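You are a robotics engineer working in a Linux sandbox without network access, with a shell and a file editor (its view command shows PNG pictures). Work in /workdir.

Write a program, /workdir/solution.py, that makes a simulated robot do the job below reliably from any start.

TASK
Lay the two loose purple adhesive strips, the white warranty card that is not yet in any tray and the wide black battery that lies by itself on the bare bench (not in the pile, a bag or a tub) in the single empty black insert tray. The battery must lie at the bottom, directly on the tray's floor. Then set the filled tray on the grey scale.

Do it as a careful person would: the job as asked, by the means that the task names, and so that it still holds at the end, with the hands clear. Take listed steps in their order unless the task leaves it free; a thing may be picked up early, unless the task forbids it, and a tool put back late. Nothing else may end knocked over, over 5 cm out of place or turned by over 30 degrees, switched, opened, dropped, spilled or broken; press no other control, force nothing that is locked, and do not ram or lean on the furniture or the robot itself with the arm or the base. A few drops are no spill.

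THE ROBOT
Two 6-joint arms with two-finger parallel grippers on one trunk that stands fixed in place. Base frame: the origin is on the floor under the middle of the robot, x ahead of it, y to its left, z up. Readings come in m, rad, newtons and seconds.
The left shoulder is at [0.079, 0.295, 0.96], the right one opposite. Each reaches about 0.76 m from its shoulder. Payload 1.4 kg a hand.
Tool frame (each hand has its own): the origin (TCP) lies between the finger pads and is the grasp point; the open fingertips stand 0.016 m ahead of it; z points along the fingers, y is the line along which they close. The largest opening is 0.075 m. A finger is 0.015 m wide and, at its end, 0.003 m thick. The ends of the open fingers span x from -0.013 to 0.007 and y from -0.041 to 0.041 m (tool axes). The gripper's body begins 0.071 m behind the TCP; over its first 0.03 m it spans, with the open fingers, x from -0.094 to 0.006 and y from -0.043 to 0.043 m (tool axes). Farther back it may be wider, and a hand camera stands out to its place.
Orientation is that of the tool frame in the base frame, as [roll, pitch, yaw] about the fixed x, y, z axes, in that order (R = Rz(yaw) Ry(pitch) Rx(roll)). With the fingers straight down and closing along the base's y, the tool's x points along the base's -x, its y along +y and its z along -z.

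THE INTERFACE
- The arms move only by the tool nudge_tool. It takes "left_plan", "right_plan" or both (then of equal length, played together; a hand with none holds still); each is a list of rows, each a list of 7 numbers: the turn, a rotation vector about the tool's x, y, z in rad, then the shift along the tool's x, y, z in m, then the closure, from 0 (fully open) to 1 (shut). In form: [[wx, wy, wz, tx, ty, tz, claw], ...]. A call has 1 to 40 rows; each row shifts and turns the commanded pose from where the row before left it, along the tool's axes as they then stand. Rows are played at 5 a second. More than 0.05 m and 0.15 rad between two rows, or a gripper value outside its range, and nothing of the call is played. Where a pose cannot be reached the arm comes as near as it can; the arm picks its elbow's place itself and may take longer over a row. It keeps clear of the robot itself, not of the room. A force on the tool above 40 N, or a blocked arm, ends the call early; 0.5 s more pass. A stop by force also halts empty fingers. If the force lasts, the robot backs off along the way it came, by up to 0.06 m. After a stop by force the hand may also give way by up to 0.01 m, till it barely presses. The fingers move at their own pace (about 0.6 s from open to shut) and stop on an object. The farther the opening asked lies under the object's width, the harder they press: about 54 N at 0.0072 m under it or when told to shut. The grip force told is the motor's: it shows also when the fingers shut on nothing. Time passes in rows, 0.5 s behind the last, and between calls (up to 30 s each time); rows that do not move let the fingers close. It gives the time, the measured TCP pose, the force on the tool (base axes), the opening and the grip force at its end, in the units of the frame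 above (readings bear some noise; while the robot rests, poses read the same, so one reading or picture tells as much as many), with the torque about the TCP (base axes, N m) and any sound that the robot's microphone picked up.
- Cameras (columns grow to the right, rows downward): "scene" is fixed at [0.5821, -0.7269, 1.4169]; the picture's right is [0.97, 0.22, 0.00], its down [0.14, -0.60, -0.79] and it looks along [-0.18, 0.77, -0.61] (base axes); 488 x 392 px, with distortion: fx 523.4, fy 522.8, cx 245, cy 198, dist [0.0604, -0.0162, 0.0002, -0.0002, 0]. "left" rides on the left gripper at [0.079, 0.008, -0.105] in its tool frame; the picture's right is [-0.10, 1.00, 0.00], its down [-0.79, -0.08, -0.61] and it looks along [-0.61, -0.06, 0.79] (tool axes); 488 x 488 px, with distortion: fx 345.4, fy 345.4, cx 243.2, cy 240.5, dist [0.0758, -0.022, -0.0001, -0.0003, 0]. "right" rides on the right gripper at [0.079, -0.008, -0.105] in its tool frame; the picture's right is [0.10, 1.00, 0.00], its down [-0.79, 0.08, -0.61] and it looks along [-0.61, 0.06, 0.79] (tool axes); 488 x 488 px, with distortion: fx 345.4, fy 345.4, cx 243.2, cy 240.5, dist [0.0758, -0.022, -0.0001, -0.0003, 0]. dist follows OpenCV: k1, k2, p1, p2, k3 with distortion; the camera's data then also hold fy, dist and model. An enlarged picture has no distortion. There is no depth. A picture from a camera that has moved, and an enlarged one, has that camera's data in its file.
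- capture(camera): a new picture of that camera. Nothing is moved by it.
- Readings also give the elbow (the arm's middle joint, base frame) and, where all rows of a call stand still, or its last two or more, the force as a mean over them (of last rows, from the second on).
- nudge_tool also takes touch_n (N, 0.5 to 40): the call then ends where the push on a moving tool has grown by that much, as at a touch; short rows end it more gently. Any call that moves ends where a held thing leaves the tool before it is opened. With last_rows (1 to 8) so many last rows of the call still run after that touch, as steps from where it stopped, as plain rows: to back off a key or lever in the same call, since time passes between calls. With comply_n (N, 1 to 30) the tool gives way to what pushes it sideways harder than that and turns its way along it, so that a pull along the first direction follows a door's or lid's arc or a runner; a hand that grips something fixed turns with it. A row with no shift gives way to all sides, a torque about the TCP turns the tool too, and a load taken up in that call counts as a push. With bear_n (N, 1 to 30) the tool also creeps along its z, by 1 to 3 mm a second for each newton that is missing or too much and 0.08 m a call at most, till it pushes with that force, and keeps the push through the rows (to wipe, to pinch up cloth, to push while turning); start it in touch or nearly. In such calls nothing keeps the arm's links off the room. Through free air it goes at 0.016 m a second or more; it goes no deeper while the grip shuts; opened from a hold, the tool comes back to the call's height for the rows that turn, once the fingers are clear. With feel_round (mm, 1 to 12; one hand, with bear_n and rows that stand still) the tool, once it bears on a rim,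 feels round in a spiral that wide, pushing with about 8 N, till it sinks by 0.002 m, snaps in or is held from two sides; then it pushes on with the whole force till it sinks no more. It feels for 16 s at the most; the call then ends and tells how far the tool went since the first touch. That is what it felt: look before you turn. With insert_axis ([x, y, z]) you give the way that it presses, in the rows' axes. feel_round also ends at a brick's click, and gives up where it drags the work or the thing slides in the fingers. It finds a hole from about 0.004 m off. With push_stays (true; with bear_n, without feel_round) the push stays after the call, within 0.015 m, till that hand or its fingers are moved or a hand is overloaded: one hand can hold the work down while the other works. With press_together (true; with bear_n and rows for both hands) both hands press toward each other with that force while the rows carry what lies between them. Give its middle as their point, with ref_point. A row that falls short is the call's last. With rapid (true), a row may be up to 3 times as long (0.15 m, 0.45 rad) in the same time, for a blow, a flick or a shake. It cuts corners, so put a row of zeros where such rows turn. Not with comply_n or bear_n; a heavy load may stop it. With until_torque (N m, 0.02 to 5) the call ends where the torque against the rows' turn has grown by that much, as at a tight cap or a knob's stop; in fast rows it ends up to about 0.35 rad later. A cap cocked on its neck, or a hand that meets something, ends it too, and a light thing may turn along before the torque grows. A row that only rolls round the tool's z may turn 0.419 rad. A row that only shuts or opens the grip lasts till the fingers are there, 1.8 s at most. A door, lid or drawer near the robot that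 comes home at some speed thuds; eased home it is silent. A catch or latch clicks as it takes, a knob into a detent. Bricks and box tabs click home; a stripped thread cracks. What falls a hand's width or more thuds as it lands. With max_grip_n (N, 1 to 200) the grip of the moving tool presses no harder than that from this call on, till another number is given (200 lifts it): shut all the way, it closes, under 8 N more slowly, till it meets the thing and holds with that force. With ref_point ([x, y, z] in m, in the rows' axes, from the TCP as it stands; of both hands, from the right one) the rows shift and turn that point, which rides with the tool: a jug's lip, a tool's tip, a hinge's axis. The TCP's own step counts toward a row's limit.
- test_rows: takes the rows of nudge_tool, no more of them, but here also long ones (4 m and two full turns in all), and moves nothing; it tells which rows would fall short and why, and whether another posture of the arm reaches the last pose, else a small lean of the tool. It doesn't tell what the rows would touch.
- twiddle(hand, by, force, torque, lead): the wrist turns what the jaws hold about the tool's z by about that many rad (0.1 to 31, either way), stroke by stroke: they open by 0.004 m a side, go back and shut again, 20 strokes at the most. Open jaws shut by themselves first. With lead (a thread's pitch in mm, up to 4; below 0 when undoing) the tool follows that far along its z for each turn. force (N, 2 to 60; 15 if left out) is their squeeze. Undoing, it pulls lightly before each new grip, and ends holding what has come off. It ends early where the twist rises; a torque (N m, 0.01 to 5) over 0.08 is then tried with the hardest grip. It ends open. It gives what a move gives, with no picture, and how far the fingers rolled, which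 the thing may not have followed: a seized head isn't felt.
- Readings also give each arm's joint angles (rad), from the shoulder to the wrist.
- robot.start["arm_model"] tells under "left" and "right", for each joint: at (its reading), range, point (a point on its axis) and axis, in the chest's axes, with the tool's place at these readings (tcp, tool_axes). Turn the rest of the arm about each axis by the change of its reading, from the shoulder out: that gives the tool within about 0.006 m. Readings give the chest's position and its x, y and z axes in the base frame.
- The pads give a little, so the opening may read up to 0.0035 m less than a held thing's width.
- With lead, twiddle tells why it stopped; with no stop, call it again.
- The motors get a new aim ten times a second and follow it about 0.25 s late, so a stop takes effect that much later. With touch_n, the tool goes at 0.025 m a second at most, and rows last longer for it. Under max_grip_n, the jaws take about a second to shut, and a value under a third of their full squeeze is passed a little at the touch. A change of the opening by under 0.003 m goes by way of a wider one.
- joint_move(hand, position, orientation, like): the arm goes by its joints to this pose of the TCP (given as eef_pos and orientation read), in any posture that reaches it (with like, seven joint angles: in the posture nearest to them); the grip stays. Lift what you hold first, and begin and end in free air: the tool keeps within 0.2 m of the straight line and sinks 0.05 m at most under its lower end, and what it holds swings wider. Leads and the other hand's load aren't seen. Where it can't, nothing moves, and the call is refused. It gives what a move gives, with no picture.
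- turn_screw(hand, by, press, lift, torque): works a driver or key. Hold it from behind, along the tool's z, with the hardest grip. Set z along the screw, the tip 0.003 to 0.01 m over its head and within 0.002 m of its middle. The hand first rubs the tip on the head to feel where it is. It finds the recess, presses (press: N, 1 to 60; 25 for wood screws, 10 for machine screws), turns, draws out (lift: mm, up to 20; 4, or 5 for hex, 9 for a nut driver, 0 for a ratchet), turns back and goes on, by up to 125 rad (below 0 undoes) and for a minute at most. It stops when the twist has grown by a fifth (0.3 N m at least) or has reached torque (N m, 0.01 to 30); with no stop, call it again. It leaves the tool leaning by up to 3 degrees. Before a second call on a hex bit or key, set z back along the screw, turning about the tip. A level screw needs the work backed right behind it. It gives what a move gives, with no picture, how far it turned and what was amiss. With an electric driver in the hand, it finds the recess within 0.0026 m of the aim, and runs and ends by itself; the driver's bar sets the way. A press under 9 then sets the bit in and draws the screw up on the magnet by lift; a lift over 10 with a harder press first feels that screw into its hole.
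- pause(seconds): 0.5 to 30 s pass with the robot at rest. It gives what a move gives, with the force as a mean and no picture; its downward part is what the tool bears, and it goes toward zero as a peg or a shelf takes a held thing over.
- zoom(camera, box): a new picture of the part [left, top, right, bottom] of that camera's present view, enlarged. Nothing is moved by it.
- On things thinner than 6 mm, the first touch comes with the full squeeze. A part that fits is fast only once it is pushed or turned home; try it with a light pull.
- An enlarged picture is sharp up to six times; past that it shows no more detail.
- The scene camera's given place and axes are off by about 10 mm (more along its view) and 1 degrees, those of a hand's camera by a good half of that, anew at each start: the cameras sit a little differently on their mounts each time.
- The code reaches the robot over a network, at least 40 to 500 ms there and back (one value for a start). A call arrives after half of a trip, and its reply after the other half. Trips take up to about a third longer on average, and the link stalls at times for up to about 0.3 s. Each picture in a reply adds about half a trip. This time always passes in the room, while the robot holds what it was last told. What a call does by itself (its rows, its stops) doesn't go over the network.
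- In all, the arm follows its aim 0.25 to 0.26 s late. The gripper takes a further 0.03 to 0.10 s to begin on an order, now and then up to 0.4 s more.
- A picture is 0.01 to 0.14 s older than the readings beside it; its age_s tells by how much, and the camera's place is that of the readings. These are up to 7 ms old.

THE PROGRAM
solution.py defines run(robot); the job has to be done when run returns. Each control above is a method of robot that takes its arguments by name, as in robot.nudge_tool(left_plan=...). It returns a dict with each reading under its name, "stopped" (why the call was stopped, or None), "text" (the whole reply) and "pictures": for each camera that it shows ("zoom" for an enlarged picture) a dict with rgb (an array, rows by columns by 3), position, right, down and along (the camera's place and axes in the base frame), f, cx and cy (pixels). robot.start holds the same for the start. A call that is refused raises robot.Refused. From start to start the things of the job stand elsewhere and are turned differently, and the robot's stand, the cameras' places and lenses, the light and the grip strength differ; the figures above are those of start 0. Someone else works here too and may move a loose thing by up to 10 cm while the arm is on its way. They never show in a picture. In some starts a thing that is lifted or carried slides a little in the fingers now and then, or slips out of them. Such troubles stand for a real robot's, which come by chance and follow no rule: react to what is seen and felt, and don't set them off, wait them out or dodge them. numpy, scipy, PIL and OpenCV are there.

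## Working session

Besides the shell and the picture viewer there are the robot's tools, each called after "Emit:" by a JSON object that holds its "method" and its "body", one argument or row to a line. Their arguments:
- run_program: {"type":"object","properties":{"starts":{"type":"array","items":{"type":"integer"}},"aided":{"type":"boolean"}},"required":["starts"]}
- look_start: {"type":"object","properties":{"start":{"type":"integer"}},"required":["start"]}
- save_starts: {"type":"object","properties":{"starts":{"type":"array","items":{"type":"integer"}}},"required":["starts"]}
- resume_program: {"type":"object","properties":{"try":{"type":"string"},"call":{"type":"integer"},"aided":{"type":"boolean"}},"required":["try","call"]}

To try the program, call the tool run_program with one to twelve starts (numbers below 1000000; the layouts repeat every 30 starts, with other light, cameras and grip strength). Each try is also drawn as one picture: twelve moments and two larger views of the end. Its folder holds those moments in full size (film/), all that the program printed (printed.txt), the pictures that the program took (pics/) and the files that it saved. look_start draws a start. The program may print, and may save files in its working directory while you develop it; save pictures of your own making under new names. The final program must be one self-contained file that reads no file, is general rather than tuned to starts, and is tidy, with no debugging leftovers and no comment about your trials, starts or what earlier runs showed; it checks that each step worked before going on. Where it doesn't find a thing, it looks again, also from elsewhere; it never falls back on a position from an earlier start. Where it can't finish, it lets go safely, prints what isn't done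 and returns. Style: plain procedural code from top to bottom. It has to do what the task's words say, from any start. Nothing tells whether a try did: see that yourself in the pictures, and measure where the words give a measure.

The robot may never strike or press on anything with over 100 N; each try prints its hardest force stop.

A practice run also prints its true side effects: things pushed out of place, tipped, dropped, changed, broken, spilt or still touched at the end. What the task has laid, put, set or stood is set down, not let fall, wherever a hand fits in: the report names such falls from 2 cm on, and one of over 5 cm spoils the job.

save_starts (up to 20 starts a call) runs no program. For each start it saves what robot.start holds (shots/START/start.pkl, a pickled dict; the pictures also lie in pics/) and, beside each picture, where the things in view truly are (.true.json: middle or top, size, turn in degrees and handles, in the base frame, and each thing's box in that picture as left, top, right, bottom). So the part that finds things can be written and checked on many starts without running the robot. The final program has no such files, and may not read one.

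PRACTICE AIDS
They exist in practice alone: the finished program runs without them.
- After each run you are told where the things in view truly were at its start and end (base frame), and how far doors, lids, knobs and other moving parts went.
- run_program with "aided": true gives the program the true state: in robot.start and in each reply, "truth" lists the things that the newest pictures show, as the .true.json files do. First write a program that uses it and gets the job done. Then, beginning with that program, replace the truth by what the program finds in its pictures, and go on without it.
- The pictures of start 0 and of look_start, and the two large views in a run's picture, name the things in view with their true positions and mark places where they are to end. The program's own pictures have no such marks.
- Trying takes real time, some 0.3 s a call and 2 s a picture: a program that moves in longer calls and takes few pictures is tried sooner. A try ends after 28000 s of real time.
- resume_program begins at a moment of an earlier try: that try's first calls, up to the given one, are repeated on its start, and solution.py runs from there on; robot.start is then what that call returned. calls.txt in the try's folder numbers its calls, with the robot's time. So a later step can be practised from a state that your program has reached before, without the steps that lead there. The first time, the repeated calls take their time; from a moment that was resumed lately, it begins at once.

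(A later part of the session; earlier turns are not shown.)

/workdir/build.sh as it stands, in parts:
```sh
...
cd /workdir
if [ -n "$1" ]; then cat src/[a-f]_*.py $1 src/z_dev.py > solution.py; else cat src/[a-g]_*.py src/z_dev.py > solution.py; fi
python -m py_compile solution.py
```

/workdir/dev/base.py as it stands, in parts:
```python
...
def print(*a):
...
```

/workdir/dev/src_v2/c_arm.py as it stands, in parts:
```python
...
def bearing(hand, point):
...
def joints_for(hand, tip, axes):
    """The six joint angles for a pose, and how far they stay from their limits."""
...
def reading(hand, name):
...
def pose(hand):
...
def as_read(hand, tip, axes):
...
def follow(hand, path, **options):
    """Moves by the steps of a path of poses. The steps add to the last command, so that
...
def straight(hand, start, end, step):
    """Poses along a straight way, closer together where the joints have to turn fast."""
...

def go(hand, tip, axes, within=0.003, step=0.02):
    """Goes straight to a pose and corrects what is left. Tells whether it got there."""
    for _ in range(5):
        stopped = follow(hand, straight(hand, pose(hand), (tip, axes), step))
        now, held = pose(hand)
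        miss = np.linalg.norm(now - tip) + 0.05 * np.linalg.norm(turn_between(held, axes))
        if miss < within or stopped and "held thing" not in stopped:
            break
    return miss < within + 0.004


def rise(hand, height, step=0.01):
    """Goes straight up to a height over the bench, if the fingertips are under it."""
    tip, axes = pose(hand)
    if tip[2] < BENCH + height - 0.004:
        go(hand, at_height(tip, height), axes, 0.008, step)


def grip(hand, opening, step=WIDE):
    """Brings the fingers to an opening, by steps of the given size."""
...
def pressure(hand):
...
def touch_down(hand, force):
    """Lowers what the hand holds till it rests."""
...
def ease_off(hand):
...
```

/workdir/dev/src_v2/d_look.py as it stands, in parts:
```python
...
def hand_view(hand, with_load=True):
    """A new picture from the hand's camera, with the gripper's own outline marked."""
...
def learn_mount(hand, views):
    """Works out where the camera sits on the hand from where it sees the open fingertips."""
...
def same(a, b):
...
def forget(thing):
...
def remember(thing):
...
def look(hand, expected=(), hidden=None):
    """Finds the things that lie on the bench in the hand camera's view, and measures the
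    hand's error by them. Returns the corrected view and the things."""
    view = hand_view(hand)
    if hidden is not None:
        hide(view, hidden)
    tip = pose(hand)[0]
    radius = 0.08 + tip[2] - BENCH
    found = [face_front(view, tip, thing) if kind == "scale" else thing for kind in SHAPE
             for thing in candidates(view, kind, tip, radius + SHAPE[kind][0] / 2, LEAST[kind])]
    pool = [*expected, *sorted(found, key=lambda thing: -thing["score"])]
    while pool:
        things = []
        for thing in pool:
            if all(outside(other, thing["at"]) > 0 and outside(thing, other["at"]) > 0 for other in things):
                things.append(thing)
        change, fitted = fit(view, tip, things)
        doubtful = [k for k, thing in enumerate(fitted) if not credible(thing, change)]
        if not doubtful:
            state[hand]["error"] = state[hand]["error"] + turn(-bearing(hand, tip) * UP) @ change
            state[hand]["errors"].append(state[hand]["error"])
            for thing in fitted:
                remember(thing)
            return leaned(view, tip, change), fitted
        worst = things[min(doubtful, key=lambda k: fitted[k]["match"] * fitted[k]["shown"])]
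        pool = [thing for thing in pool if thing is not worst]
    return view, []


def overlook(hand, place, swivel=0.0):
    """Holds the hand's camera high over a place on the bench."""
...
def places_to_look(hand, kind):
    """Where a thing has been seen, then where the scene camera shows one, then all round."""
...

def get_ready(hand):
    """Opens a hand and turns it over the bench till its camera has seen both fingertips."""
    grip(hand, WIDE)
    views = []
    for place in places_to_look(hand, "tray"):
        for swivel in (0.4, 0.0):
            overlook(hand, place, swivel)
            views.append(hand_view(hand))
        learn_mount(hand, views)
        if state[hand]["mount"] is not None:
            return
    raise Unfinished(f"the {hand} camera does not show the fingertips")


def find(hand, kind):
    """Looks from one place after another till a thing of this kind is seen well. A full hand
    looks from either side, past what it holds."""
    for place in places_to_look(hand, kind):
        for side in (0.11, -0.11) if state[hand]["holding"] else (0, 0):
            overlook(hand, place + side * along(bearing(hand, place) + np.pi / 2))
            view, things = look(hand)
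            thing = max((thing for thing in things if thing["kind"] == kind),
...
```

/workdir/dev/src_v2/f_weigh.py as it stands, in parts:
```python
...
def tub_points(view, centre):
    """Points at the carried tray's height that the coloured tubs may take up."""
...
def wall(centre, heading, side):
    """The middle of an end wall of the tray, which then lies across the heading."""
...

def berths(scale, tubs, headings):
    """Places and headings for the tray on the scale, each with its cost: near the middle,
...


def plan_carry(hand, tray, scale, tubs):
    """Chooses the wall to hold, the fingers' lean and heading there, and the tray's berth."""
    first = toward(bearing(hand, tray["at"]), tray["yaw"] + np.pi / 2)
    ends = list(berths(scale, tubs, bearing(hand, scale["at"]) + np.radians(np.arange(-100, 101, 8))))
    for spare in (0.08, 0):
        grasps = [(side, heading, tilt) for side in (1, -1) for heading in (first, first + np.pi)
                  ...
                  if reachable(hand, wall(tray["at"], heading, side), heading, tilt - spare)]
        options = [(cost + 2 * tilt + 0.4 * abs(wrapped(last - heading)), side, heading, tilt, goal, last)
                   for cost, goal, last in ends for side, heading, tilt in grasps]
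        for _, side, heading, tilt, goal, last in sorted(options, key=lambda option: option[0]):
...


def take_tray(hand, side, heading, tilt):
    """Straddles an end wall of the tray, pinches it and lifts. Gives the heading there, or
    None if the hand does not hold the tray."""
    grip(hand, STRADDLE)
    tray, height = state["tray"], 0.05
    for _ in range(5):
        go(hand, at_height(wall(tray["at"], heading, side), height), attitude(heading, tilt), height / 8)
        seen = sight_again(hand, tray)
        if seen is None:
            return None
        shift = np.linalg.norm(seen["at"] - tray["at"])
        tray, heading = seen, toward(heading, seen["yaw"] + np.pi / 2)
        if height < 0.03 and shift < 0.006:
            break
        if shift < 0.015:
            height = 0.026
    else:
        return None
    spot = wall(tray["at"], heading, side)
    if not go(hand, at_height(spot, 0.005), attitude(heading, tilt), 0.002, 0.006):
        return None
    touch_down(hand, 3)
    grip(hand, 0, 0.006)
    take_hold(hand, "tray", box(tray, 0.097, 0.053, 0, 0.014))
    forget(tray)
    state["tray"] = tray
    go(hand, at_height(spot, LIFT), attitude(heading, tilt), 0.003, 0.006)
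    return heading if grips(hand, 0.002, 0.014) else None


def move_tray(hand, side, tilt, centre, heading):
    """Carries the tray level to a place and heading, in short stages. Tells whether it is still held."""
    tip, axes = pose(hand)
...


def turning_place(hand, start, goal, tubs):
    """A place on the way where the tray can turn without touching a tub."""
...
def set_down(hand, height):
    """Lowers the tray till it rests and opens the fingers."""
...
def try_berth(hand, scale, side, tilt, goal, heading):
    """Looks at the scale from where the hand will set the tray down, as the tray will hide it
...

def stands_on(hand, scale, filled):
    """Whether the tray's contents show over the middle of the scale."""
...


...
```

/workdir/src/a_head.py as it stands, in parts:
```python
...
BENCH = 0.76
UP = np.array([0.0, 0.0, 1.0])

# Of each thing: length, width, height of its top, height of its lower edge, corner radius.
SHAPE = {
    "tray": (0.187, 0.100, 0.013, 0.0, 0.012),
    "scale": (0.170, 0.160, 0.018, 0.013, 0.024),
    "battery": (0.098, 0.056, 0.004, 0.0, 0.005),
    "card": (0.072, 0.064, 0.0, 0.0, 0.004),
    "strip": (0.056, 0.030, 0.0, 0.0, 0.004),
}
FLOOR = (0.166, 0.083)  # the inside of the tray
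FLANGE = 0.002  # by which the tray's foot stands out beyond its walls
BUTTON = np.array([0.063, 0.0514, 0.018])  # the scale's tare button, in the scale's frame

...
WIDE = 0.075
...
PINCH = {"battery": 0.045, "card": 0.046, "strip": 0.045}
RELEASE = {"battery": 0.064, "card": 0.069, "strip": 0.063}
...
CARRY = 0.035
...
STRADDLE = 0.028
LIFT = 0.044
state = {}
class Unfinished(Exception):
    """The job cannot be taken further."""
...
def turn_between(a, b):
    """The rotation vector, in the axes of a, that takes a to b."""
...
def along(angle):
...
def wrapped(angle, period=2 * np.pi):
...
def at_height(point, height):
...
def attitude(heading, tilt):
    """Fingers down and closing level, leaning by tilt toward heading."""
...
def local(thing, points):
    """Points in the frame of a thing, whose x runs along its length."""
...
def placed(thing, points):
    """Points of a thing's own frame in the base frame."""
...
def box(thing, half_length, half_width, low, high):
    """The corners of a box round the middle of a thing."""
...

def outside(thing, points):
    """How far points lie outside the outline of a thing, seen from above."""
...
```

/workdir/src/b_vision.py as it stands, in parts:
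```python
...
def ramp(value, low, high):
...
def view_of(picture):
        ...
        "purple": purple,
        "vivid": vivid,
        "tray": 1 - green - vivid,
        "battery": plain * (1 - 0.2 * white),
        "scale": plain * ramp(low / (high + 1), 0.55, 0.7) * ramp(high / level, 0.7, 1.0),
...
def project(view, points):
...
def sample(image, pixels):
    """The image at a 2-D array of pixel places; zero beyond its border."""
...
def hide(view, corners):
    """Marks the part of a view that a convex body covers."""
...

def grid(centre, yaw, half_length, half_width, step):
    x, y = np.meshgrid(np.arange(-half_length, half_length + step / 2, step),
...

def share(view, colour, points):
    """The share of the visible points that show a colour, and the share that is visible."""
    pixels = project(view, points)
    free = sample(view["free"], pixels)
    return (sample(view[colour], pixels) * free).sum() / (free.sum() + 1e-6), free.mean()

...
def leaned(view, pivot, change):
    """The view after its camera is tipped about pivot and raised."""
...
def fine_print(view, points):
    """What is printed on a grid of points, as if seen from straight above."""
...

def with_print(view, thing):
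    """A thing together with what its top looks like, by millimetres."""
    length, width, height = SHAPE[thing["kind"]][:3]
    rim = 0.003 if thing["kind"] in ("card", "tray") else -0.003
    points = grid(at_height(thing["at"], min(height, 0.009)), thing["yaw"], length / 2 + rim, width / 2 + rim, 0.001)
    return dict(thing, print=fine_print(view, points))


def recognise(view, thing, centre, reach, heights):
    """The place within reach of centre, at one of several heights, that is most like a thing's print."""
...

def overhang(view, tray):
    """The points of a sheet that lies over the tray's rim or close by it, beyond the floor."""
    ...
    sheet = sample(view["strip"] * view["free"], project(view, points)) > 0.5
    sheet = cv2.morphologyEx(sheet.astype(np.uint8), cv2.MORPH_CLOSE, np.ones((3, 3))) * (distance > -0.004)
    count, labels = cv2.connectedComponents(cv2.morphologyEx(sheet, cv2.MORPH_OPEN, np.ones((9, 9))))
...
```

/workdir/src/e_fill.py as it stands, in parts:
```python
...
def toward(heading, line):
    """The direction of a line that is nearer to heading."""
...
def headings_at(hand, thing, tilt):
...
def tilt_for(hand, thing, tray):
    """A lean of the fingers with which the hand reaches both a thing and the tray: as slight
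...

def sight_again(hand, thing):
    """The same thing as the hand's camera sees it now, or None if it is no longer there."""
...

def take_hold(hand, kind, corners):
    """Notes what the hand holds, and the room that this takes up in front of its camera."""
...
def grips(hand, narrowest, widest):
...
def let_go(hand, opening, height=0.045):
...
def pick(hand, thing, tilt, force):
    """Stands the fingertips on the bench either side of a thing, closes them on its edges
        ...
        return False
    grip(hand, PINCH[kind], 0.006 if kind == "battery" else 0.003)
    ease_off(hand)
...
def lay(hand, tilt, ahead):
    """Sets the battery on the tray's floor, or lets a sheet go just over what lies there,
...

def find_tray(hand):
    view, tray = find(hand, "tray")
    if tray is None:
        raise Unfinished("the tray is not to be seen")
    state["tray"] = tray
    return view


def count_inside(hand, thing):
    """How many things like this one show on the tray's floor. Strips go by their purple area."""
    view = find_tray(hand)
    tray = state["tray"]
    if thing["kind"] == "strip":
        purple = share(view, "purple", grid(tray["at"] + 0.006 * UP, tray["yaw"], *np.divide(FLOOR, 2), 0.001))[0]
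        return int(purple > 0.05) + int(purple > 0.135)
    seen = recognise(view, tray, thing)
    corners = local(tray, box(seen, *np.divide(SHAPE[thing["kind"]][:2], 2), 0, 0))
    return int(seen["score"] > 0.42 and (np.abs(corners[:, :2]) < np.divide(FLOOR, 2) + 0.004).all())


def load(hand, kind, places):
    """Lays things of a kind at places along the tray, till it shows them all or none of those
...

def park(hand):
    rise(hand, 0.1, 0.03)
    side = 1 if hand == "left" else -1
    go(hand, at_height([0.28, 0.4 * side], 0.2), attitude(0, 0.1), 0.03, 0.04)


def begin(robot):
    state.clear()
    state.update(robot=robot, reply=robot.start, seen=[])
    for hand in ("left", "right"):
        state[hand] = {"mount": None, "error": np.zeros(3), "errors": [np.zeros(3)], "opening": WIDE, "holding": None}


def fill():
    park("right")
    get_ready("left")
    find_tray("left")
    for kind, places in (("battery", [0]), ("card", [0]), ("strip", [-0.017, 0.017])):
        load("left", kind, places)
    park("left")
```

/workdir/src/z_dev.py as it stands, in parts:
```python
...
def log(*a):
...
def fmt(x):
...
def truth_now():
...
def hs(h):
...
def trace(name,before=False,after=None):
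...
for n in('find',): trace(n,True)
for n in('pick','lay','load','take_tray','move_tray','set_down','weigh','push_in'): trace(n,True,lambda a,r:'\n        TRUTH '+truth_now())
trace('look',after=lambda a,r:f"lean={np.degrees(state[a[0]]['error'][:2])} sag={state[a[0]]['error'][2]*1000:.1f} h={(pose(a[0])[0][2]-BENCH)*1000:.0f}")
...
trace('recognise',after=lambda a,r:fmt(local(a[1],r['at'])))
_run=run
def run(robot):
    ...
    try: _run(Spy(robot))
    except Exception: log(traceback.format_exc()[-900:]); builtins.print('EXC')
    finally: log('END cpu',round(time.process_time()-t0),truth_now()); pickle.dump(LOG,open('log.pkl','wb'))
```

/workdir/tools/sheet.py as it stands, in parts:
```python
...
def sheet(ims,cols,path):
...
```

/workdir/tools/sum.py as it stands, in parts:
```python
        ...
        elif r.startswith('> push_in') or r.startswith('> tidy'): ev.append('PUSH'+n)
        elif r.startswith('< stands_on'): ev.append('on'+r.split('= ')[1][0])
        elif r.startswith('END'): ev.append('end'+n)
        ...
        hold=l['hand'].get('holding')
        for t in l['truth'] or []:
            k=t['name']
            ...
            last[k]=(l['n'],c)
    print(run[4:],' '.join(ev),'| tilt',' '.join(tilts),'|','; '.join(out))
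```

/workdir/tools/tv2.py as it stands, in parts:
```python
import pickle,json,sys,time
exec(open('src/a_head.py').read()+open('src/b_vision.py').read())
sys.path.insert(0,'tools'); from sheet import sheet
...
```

View /workdir/view/m.png

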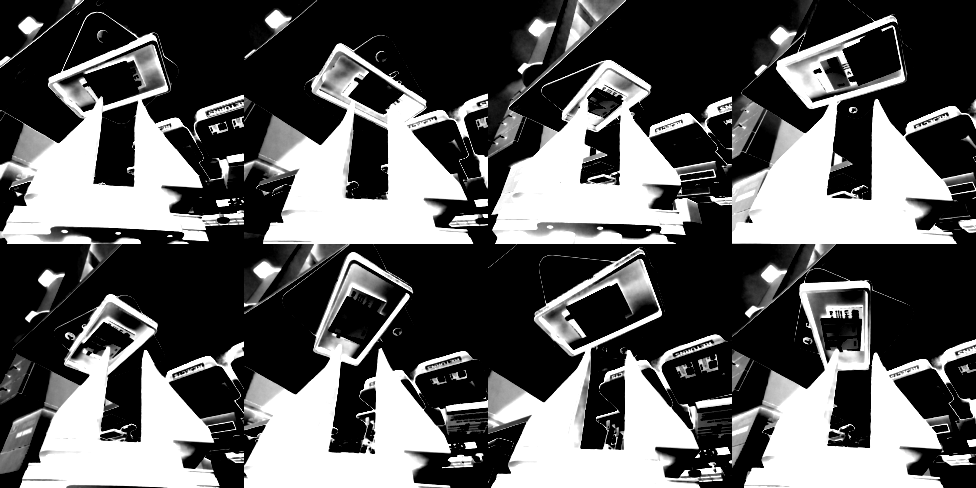

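```bash
cd /workdir && python - <<'E'
def sub(p,old,new,count=1):
    s=open(p).read(); assert old in s,(p,old); open(p,'w').write(s.replace(old,new,count))
def between(p,a,b,new):
    s=open(p).read(); i=s.index(a); j=s.index(b,i) if b else len(s); open(p,'w').write(s[:i]+new+s[j:])

# ---- vision
p='src/b_vision.py'
sub(p,'''        "vivid": vivid,
''','''        "vivid": vivid,
        "dark": (1 - green) * ramp(high / level, 1.35, 0.75),
''')
between(p,"def with_print","def recognise",'''def with_print(view, thing):
    """A thing together with what is printed on it, by millimetres."""
    length, width, height = SHAPE[thing["kind"]][:3]
    margin = 0.003 if thing["kind"] == "card" else -0.003
    points = grid(at_height(thing["at"], height), thing["yaw"], length / 2 + margin, width / 2 + margin, 0.001)
    return dict(thing, print=fine_print(view, points))


''')
between(p,"def recognise","def overhang",'''def by_print(view, thing, centre, reach):
    """The place within reach of centre that is most like a thing's print, or None."""
    half = round(1000 * reach) + len(thing["print"]) // 2
    grain = np.random.default_rng(0).normal(0, 0.2, (2 * half + 1, 2 * half + 1)).astype(np.float32)
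    sightings = []
    for height in (0.005, 0.013):
        whole = fine_print(view, grid(at_height(centre, height), 0, half / 1000, half / 1000, 0.001))
        for degrees in range(0, 360, 2):
            turned = cv2.warpAffine(whole, cv2.getRotationMatrix2D((half, half), -degrees, 1), whole.shape)
            scores = cv2.matchTemplate(turned + grain, thing["print"], cv2.TM_CCOEFF_NORMED)
            _, score, _, corner = cv2.minMaxLoc(scores)
            frame = {"at": at_height(centre, 0), "yaw": np.radians(degrees)}
            middle = (corner[::-1] + np.array(thing["print"].shape) // 2 - half) / 1000
            sightings.append(dict(thing, at=placed(frame, [*middle, 0]), yaw=frame["yaw"], score=score, askew=True))
    best = max(sightings, key=lambda sighting: sighting["score"])
    return best if best["score"] > (0.5 if thing["kind"] == "strip" else 0.42) else None


def by_walls(view, centre, reach, height):
    """The tray within reach of centre, known by its dark walls whatever it stands on, or None."""
    points = grid(at_height(centre, height), 0, reach + 0.11, reach + 0.11, 0.002)
    pixels = project(view, points)
    dark = (sample(view["dark"], pixels) - 0.4) * sample(view["free"], pixels)
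    sightings = []
    for yaw in np.radians(np.arange(0, 180, 3)):
        tray = {"kind": "tray", "at": points[55, 55], "yaw": yaw, "askew": True}
        distance = outside(tray, points[:111, :111])
        walls, beyond = np.abs(distance + 0.006) < 0.006, np.abs(distance - 0.006) < 0.005
        pattern = (walls / walls.sum() - beyond / beyond.sum()).astype(np.float32)
        _, score, _, (column, row) = cv2.minMaxLoc(cv2.matchTemplate(dark, pattern, cv2.TM_CCORR))
        sightings.append(dict(tray, at=at_height(points[row + 55, column + 55], 0), score=score))
    best = max(sightings, key=lambda sighting: sighting["score"])
    return best if best["score"] > 0.27 else None


''')

# ---- arms
p='src/c_arm.py'
between(p,"def go(","def rise(",'''def go(hand, tip, axes, within=0.003, step=0.02):
    """Goes straight to a pose and corrects what is left. It stops short of pressing hard, and of
    a straight elbow, which does not fold again. Tells whether it got there."""
    aim = tip
    while joints_for(hand, *as_read(hand, aim, axes))[0][2] < 0.3:
        aim = aim - 0.002 * along(bearing(hand, aim))
    for _ in range(5):
        stopped = follow(hand, straight(hand, pose(hand), (aim, axes), step))
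        now, held = pose(hand)
        twist = 0.05 * np.linalg.norm(turn_between(held, axes))
        blocked = stopped and "held thing" not in stopped or pressure(hand) > 12
        if np.linalg.norm(now - aim) + twist < within or blocked or reading(hand, "joint angles")[3] < 0.25:
            break
    return np.linalg.norm(now - tip) + twist < within + 0.004


''')

# ---- looking
p='src/d_look.py'
between(p,"def get_ready","def find(",'''def park(hand):
    rise(hand, 0.1, 0.03)
    go(hand, at_height([0.28, 0.4 if hand == "left" else -0.4], 0.2), attitude(0, 0.1), 0.03, 0.04)


def get_ready(hand):
    """Opens a hand and turns it over the bench till its camera has seen both fingertips."""
    grip(hand, WIDE)
    views = []
    for place in places_to_look(hand, "tray"):
        for swivel in (0.4, 0.0):
            overlook(hand, place, swivel)
            views.append(hand_view(hand))
        learn_mount(hand, views)
        if state[hand]["mount"] is not None:
            return
    raise Unfinished(f"the {hand} camera does not show the fingertips")


def work_with(hand):
    """Gets one hand ready for work, with the other out of its way."""
    if state["working"] != hand:
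        park(OTHER[hand])
        state["working"] = hand
        if state[hand]["mount"] is None:
            get_ready(hand)
        find_tray(hand)
    return hand


''')
s=open(p).read()
s+='''def find_tray(hand):
    view, tray = find(hand, "tray")
    if tray is None:
        raise Unfinished("the tray is not to be seen")
    state["tray"] = tray
    return view


def sight_again(hand, thing):
    """The same thing as the hand's camera sees it now, or None if it is no longer there."""
    if thing.get("askew"):
        view = look(hand)[0]
        if thing["kind"] == "tray":
            return by_walls(view, thing["at"], 0.024, 0.016)
        return by_print(view, thing, thing["at"], 0.02)
    remember(thing)
    near = [other for other in look(hand, [thing])[1] if same(thing, other)]
    return min(near, key=lambda other: np.linalg.norm(other["at"] - thing["at"]), default=None)


'''
open(p,'w').write(s)
sub('src/a_head.py','UP = np.array([0.0, 0.0, 1.0])\n','UP = np.array([0.0, 0.0, 1.0])\nOTHER = {"left": "right", "right": "left"}\n')
sub('src/a_head.py','FLOOR = (0.166, 0.083)  # the inside of the tray\n','FLOOR = (0.166, 0.083)  # the inside of the tray\nRIM = 0.004  # how far inside the tray\'s outline the top of its rim lies\n')

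# ---- filling
p='src/e_fill.py'
between(p,"def sight_again","def take_hold","")
sub(p,'''    grip(hand, PINCH[kind], 0.006 if kind == "battery" else 0.003)''','''    grip(hand, PINCH[kind] - (0.006 if thing.get("askew") else 0), 0.006 if kind == "battery" else 0.003)''')
between(p,"def find_tray",None,'''def stroke(hand, spot, shift, height, pressed):
    """Draws the shut fingertips along from a spot by the tray: at a height, or pressed on what lies under it."""
    tray = state["tray"]
    tilt = tilt_for(hand, dict(tray, at=spot), dict(tray, at=spot + shift))
    if tilt is None:
        raise Unfinished("what lies on the tray's rim is out of reach")
    axes = attitude(headings_at(hand, dict(tray, at=spot), tilt)[0], tilt)
    grip(hand, 0)
    go(hand, at_height(spot, CARRY), axes, 0.005)
    spot = spot + (sight_again(hand, tray) or tray)["at"] - tray["at"]
    go(hand, at_height(spot, height), axes, 0.002, 0.006)
    if pressed:
        touch_down(hand, 3)
    go(hand, pose(hand)[0] + shift, axes, 0.003, 0.005)
    ease_off(hand)
    rise(hand, 0.05)
    grip(hand, WIDE)


def front(points, way, depth):
    """The middle of those points that lie foremost along a way."""
    ahead = points @ way / np.linalg.norm(way)
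    return points[ahead > ahead.max() - depth].mean(0)


def clear_rim(hand, kind, points):
    """Goes by the points of a thing that lie beyond the tray's rim. If they are most of it,
    drags it out on the open bench; if not, sweeps it in by its raised edge."""
    tray = state["tray"]
    length, width = SHAPE[kind][:2]
    middle = local(tray, points.mean(0))[:2]
    side = np.argmax(np.abs(middle) - np.divide(FLOOR, 2))
    out = along(tray["yaw"] + side * np.pi / 2) * np.sign(middle[side])
    distance = outside(tray, points)
    within = 1 - len(points) * 1e-6 / (length * width)
    if within < 0.5:
        shift = out * (0.02 + max(within, 0) * length - distance.min())
        stroke(hand, front(points, out, 0.06 if kind == "battery" else 0.02), shift, 0.01, True)
    else:
        stroke(hand, front(points, out, 0.01) + 0.018 * out, -out * (distance.max() + 0.032), 0.0135, False)


def count_inside(hand, thing):
    """Puts right what lies on the tray's rim or far off its middle. Tells how many things like
    this one then show on its floor: the battery and the card by their print, strips by their purple."""
    kind = thing["kind"]
    for _ in range(5):
        view = find_tray(hand)
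        tray = state["tray"]
        seen = None if kind == "strip" else by_print(view, thing, tray["at"], 0.15)
        if seen:
            points = grid(seen["at"], seen["yaw"], *np.divide(SHAPE[kind][:2], 2), 0.001).reshape(-1, 3)
            home = tray["at"] - seen["at"]
            if (np.abs(local(tray, points)[:, :2]) < (0.072, 0.0425)).all() or kind == "card" and np.linalg.norm(home) < 0.008:
                return 1
            if outside(tray, seen["at"]) < -RIM:
                stroke(hand, front(points, home, 0.03 if kind == "battery" else 0.02), home, 0.012, True)
                continue
            points = points[outside(tray, points) > -RIM]
        else:
            points = overhang(view, tray)
        if points is None or outside(tray, points).min() > 0.015:
            purple = share(view, "purple", grid(tray["at"] + 0.006 * UP, tray["yaw"], *np.divide(FLOOR, 2), 0.001))
            return int(purple > 0.05) + int(purple > 0.135) if kind == "strip" else 0
        clear_rim(hand, kind, points)
    raise Unfinished(f"the {kind} stays on the tray's rim")


def find_curled(hand, sheet):
    """Looks for a sheet that has lost its flat shape, on the way from its last place to the tray."""
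    for part in (0, 0.4, -0.4):
        place = sheet["at"] + part * (state["tray"]["at"] - sheet["at"])
        overlook(hand, place)
        view = look(hand)[0]
        hide(view, box(state["tray"], 0.095, 0.052, 0, 0.013))
        seen = by_print(view, sheet, place, 0.1)
        if seen:
            return seen
    return None


def load(kind, places):
    """Lays things of a kind at places along the tray, till it shows them all, or none of those
    laid is left outside: a sheet with its white side up does not show on the card."""
    hand, last = work_with("left"), None
    inside = laid = 0
    for attempt in range(4 + 3 * len(places)):
        view, thing = find(hand, kind)
        last = with_print(view, thing) if thing else last
        thing = thing or last and find_curled(hand, last)
        if thing is None and laid >= len(places):
            return
        if thing is None:
            raise Unfinished(f"no loose {kind} is to be seen")
        tilt = tilt_for(hand, thing, state["tray"])
        if tilt is None:
            hand = work_with(OTHER[hand])
            continue
        if pick(hand, thing, tilt, 6 if attempt - laid < 2 else 9):
            lay(hand, tilt, places[inside])
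            laid += 1
        inside = count_inside(hand, last)
        if inside >= len(places):
            return
    raise Unfinished(f"neither hand gets the {kind} into the tray")


''')
sub('src/b_vision.py','''    """The share of the visible points that show a colour, and the share that is visible."""''','''    """The share of the visible points that show a colour."""''')
sub('src/b_vision.py',"/ (free.sum() + 1e-6), free.mean()","/ (free.sum() + 1e-6)")
sub('src/b_vision.py',"(distance > -0.004)","(distance > -RIM)")

# ---- weighing
p='src/f_weigh.py'
sub(p,'''def plan_carry(hand, tray, scale, tubs):
    """Chooses the wall to hold, the fingers' lean and heading there, and the tray's berth."""
    first = toward(bearing(hand, tray["at"]), tray["yaw"] + np.pi / 2)
    ends = list(berths(scale, tubs, bearing(hand, scale["at"]) + np.radians(np.arange(-100, 101, 8))))
''','''def plan_carry(hand, ends, shunned):
    """Chooses the wall to hold, the fingers' heading and lean there, and one of the ends.
    A grasp that has failed comes last."""
    tray = state["tray"]
    first = toward(bearing(hand, tray["at"]), tray["yaw"] + np.pi / 2)
''')
sub(p,'''        options = [(cost + 2 * tilt + 0.4 * abs(wrapped(last - heading)), side, heading, tilt, goal, last)
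                   for cost, goal, last in ends for side, heading, tilt in grasps]''','''        options = [(cost + 2 * tilt + 0.4 * abs(wrapped(last - heading)) + 3 * shunned.count(side),
                    side, heading, tilt, goal, last) for cost, goal, last in ends for side, heading, tilt in grasps]''')
sub(p,'''def berths(scale, tubs, headings):''','''def headings_round(hand, place):
    return bearing(hand, place) + np.radians(np.arange(-100, 101, 8))


def berths(scale, tubs, headings):''')
between(p,"def take_tray","def move_tray",'''def take_tray(hand, side, heading, tilt):
    """Straddles an end wall of the tray, pinches it and lifts. Gives the heading there, or
    None if the hand does not hold the tray."""
    grip(hand, STRADDLE)
    tray, height = state["tray"], 0.05
    raised = SHAPE["scale"][2] if tray.get("askew") else 0
    for _ in range(5):
        go(hand, at_height(wall(tray["at"], heading, side), height + 2 * raised), attitude(heading, tilt), height / 8)
        seen = sight_again(hand, tray)
        if seen is None:
            return None
        shift = np.linalg.norm(seen["at"] - tray["at"])
        tray, heading = seen, toward(heading, seen["yaw"] + np.pi / 2)
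        if height < 0.03 and shift < 0.006:
            break
        if shift < 0.015:
            height = 0.026
    else:
        return None
    spot = wall(tray["at"], heading, side)
    if not go(hand, at_height(spot, 0.005 + raised), attitude(heading, tilt), 0.002, 0.006):
        return None
    touch_down(hand, 3)
    grip(hand, 0, 0.006)
    take_hold(hand, "tray", box(tray, 0.097, 0.053, 0, 0.014))
    forget(tray)
    state["tray"] = tray
    go(hand, at_height(spot, LIFT), attitude(heading, tilt), 0.003, 0.006)
    return heading if grips(hand, 0.002, 0.014) else None


''')
between(p,"def stands_on",None,'''def carry(hand, plan, tubs, error_at_goal):
    """Takes the tray, turns it on the way and brings it over its goal. Tells whether it is still held there."""
    side, heading, tilt, goal, last = plan
    heading = take_tray(hand, side, heading, tilt)
    if heading is None:
        return False
    via = turning_place(hand, state["tray"]["at"], goal, tubs)
    if not (move_tray(hand, side, tilt, via, heading) and move_tray(hand, side, tilt, via, last)):
        return False
    state[hand]["error"] = error_at_goal
    return move_tray(hand, side, tilt, via, last) and move_tray(hand, side, tilt, goal, last)


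def survey(hand, scale):
    """Looks at the tray where the hand has left it. Gives the tray, and whether it stands well on the scale."""
    grip(hand, WIDE)
    overlook(hand, state["tray"]["at"])
    view, things = look(hand, [scale], box(state["tray"], 0.1, 0.057, 0.018, 0.031))
    scale = next((thing for thing in things if same(thing, scale)), None)
    view["free"] = hand_view(hand)["free"]
    tray = by_walls(view, state["tray"]["at"], 0.08, 0.025)
    return tray, bool(tray and scale and outside(scale, tray["at"]) < -0.03)


def fetch_back(hand, home, tubs):
    """Takes a tray that leans on the scale's edge back to a place on the open bench."""
    plan = plan_carry(hand, [(0, home, heading) for heading in headings_round(hand, home)], [])
    if carry(hand, plan, tubs, np.median(state[hand]["errors"], axis=0)):
        set_down(hand, 0)
    let_go(hand, STRADDLE)
    grip(hand, WIDE)


def weigh():
    hand = work_with("right")
    home, shunned = state["tray"]["at"], []
    for _ in range(5):
        tubs = tub_points(find_tray(hand), state["tray"]["at"])
        view, scale = find(hand, "scale")
        if scale is None:
            raise Unfinished("the scale is not to be seen")
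        tubs = np.vstack([tubs, tub_points(view, scale["at"])])
        ends = list(berths(scale, tubs, headings_round(hand, scale["at"])))
        side, heading, tilt, goal, last = plan_carry(hand, ends, shunned)
        goal, scale = try_berth(hand, scale, side, tilt, goal, last)
        if goal is None:
            continue
        error_at_berth = state[hand]["error"]
        find_tray(hand)
        if carry(hand, (side, heading, tilt, goal, last), tubs, error_at_berth):
            set_down(hand, SHAPE["scale"][2])
        elif not state[hand]["holding"]:
            shunned.append(side)
        let_go(hand, STRADDLE)
        for _ in range(3):
            tray, done = survey(hand, scale)
            if done:
                return
            if tray is None or outside(scale, box(tray, 0.094, 0.05, 0, 0)).min() > 0.01 and outside(tray, scale["at"]) > 0.09:
                break
            state["tray"] = tray
            fetch_back(hand, home, tubs)
    raise Unfinished("the tray does not stay in the hand")


''')
open('src/g_run.py','w').write('''# ---------------------------------------------------------------- the job

def begin(robot):
    state.clear()
    state.update(robot=robot, reply=robot.start, seen=[], working=None)
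    for hand in OTHER:
        state[hand] = {"mount": None, "error": np.zeros(3), "errors": [np.zeros(3)], "opening": WIDE, "holding": None}


def withdraw(hand):
    """Sets down what a hand still holds and takes it out of the way."""
    kind = state[hand]["holding"]
    if kind:
        touch_down(hand, 3)
        let_go(hand, RELEASE.get(kind, STRADDLE), 0.07)
    park(hand)


def run(robot):
    begin(robot)
    to_do = ["battery in the tray", "card in the tray", "strips in the tray", "tray on the scale"]
    try:
        for kind, places in (("battery", [0]), ("card", [0]), ("strip", [-0.017, 0.017])):
            load(kind, places)
            to_do.pop(0)
        weigh()
        print("The filled tray stands on the scale.")
    except (Unfinished, robot.Refused) as trouble:
        print(f"Stopped: {trouble}. Not done: {', '.join(to_do)}.")
    withdraw(state["working"])
''')
E
sed -n '/^def weigh/,$p' src/f_weigh.py | head -5
```

```text
def weigh():
    hand = work_with("right")
    home, shunned = state["tray"]["at"], []
    for _ in range(5):
        tubs = tub_points(find_tray(hand), state["tray"]["at"])
```

```bash
cd /workdir && python - <<'E'
def sub(p,old,new,count=1):
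    s=open(p).read(); assert old in s,(p,old); open(p,'w').write(s.replace(old,new,count))
def between(p,a,b,new):
    s=open(p).read(); i=s.index(a); j=s.index(b,i) if b else len(s); open(p,'w').write(s[:i]+new+s[j:])
p='src/d_look.py'
sub(p,'''    hand's error by them. Returns the corrected view and the things."""
    view = hand_view(hand)
''','''    hand's error by them. Returns the corrected view and the things."""
    whole = hand_view(hand)
    view = dict(whole, free=whole["free"].copy())
''')
sub(p,"            return leaned(view, tip, change), fitted","            return leaned(whole, tip, change), fitted")
sub(p,"    return view, []","    return whole, []")
sub(p,'''        park(OTHER[hand])
        state["working"] = hand
''','''        state["working"] = hand
        park(OTHER[hand])
''')
sub('src/a_head.py','''def outside(thing, points):''','''def top_of(thing):
    """Points all over a thing, one to a square millimetre."""
    return grid(thing["at"], thing["yaw"], *np.divide(SHAPE[thing["kind"]][:2], 2), 0.001).reshape(-1, 3)


def outside(thing, points):''')
s=open('src/b_vision.py').read(); i=s.index("def grid("); j=s.index("def share("); g=s[i:j]; open('src/b_vision.py','w').write(s[:i]+s[j:])
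sub('src/a_head.py',"def top_of",g+"def top_of")
sub('src/e_fill.py','''grid(seen["at"], seen["yaw"], *np.divide(SHAPE[kind][:2], 2), 0.001).reshape(-1, 3)''','top_of(seen)')
sub('src/e_fill.py',"0.0135, False","0.0155, False")
p='src/f_weigh.py'
sub(p,'''    view["free"] = hand_view(hand)["free"]\n''','')
sub(p,'''outside(scale, box(tray, 0.094, 0.05, 0, 0)).min() > 0.01 and outside(tray, scale["at"]) > 0.09''','''outside(scale, top_of(tray)).min() > 0.01''')
p='src/z_dev.py'
sub(p,"s.r=r;","s.r=r; s.Refused=r.Refused;")
between(p,"for n in('pick'","_run=run",'''for n in('pick','lay','load','take_tray','move_tray','set_down','weigh','stroke','fetch_back'): trace(n,True,lambda a,r:'\\n        TRUTH '+truth_now())
trace('look',after=lambda a,r:f"lean={np.degrees(state[a[0]]['error'][:2])} sag={state[a[0]]['error'][2]*1000:.1f} h={(pose(a[0])[0][2]-BENCH)*1000:.0f}")
trace('go',after=lambda a,r:None if r else 'MISS '+hs(a[0]))
for n in('press_evenly','touch_down','grips','left_behind'): trace(n,after=lambda a,r:hs(a[0]))
trace('learn_mount',after=lambda a,r:fmt(state[a[0]]['mount']))
for n in('plan_carry','tilt_for','turning_place','count_inside','try_berth','survey','by_walls','find_curled','stand_by'): trace(n)
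trace('by_print',after=lambda a,r:fmt(local(state['tray'],r['at'])) if r else '')
trace('overhang',after=lambda a,r:None if r is None else f"{len(r)} {fmt(local(a[1],r.mean(0)))}")
_move_tray=move_tray
def move_tray(hand,*a):
    r=_move_tray(hand,*a); hand_view(hand); return r
_print=print
def print(*a): log('PRINT',*a); _print(*a)
''')
sub(p,"builtins.print('EXC')","builtins.print('EXC')")
sub(p,"_print=print\n","_print=builtins.print\n")
E
sed -i 's#cat src/\[a-f\]_\*.py $1 src/z_dev.py#cat src/[a-g]_*.py $1 src/z_dev.py#' build.sh
cat > dev/x12.py <<'E'

# injected drops
import os
PLANS={0:{'battery':(0.065,0.004),'card':(0.0,0.03),'strip':(0.02,0.028),'tray':0.55},
       1:{'battery':(0.11,0.006),'card':(0.0,0.05),'strip':(0.03,0.036),'tray':0.4},
       2:{'battery':(0.085,0.008),'card':(0.01,0.036),'strip':(0.0,0.022),'tray':0.7},
       3:{'battery':(0.043,0.0),'card':(0.0,0.02),'strip':(0.04,0.05),'tray':0.15}}
INJ={}
def plan_now():
    if not INJ:
        d=os.getcwd(); k=int(d.split('start')[-1]) if 'start' in d else int(state['robot'].start['left_eef_pos'][0]*1e4)
        INJ.update(PLANS[k%4]); INJ['x']=1
    return INJ
_line_up=line_up
def line_up(hand,tilt,ahead):
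    kind=state[hand]['holding']
    if kind in plan_now():
        a,b=INJ.pop(kind); heading=headings_at(hand,state['tray'],tilt)[0]
        go(hand,at_height(state['tray']['at']+a*along(heading)+b*along(heading+np.pi/2),CARRY),attitude(heading,tilt),0.005)
        grip(hand,WIDE if kind=='battery' else 0.068,0.006); grip(hand,PINCH[kind]); log('INJECT',kind)
    return _line_up(hand,tilt,ahead)
_carry=carry
def carry(hand,plan,tubs,err):
    if 'tray' in plan_now():
        f=INJ.pop('tray'); side,heading,tilt,goal,last=plan
        via=turning_place(hand,state['tray']['at'],goal,tubs)
        if _carry(hand,(side,heading,tilt,via+f*(goal-via),last),tubs,err):
            grip(hand,STRADDLE); grip(hand,0); log('INJECT tray')
        return False
    return _carry(hand,plan,tubs,err)
E
./build.sh dev/x12.py && python - <<'E'
import re
s=open('/workdir/tools/sum.py').read()
s=s.replace("""elif r.startswith('< recognise'): ev.append('r'+re.search(r' s([-\\d.]+)',r).group(1)[1:])""","""elif r.startswith('< by_print') or r.startswith('< by_walls'): ev.append(r[5]+(re.search(r' s([-\\d.]+)',r.split('=')[1]).group(1)[1:] if '= <' in r else '-'))
        elif r.startswith('INJECT'): ev.append('INJ')
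        elif r.startswith('> stroke'): ev.append(('DRAG' if 'True' in r else 'SWEEP')+n)
        elif r.startswith('> fetch_back'): ev.append('FETCH'+n)
        elif r.startswith('< find_curled'): ev.append('CURL'+n)
        elif r.startswith('PRINT'): ev.append('OK' if 'stands on' in r else '!!'+r[6:70])
        elif r.startswith('< press_evenly'):
            if ev and ev[-1]=='.': ev[-1]='re'
            else: ev.append('.')""")
s=s.replace("""elif r.startswith('< stands_on'): ev.append('on'+r.split('= ')[1][0])""","""elif r.startswith('< survey'): ev.append('on'+('T' if 'True)' in r else 'F'))""")
s=s.replace("print(run[4:],' '.join(ev),","print(run[4:],' '.join(e for e in ev if e!='.'),")
s=s.replace("for t in l['truth'] or []:","for t in [t for t in l['truth'] or [] if 'centre' in t]:")
open('/workdir/tools/sum.py','w').write(s)
E
```

```text
(no output)
```

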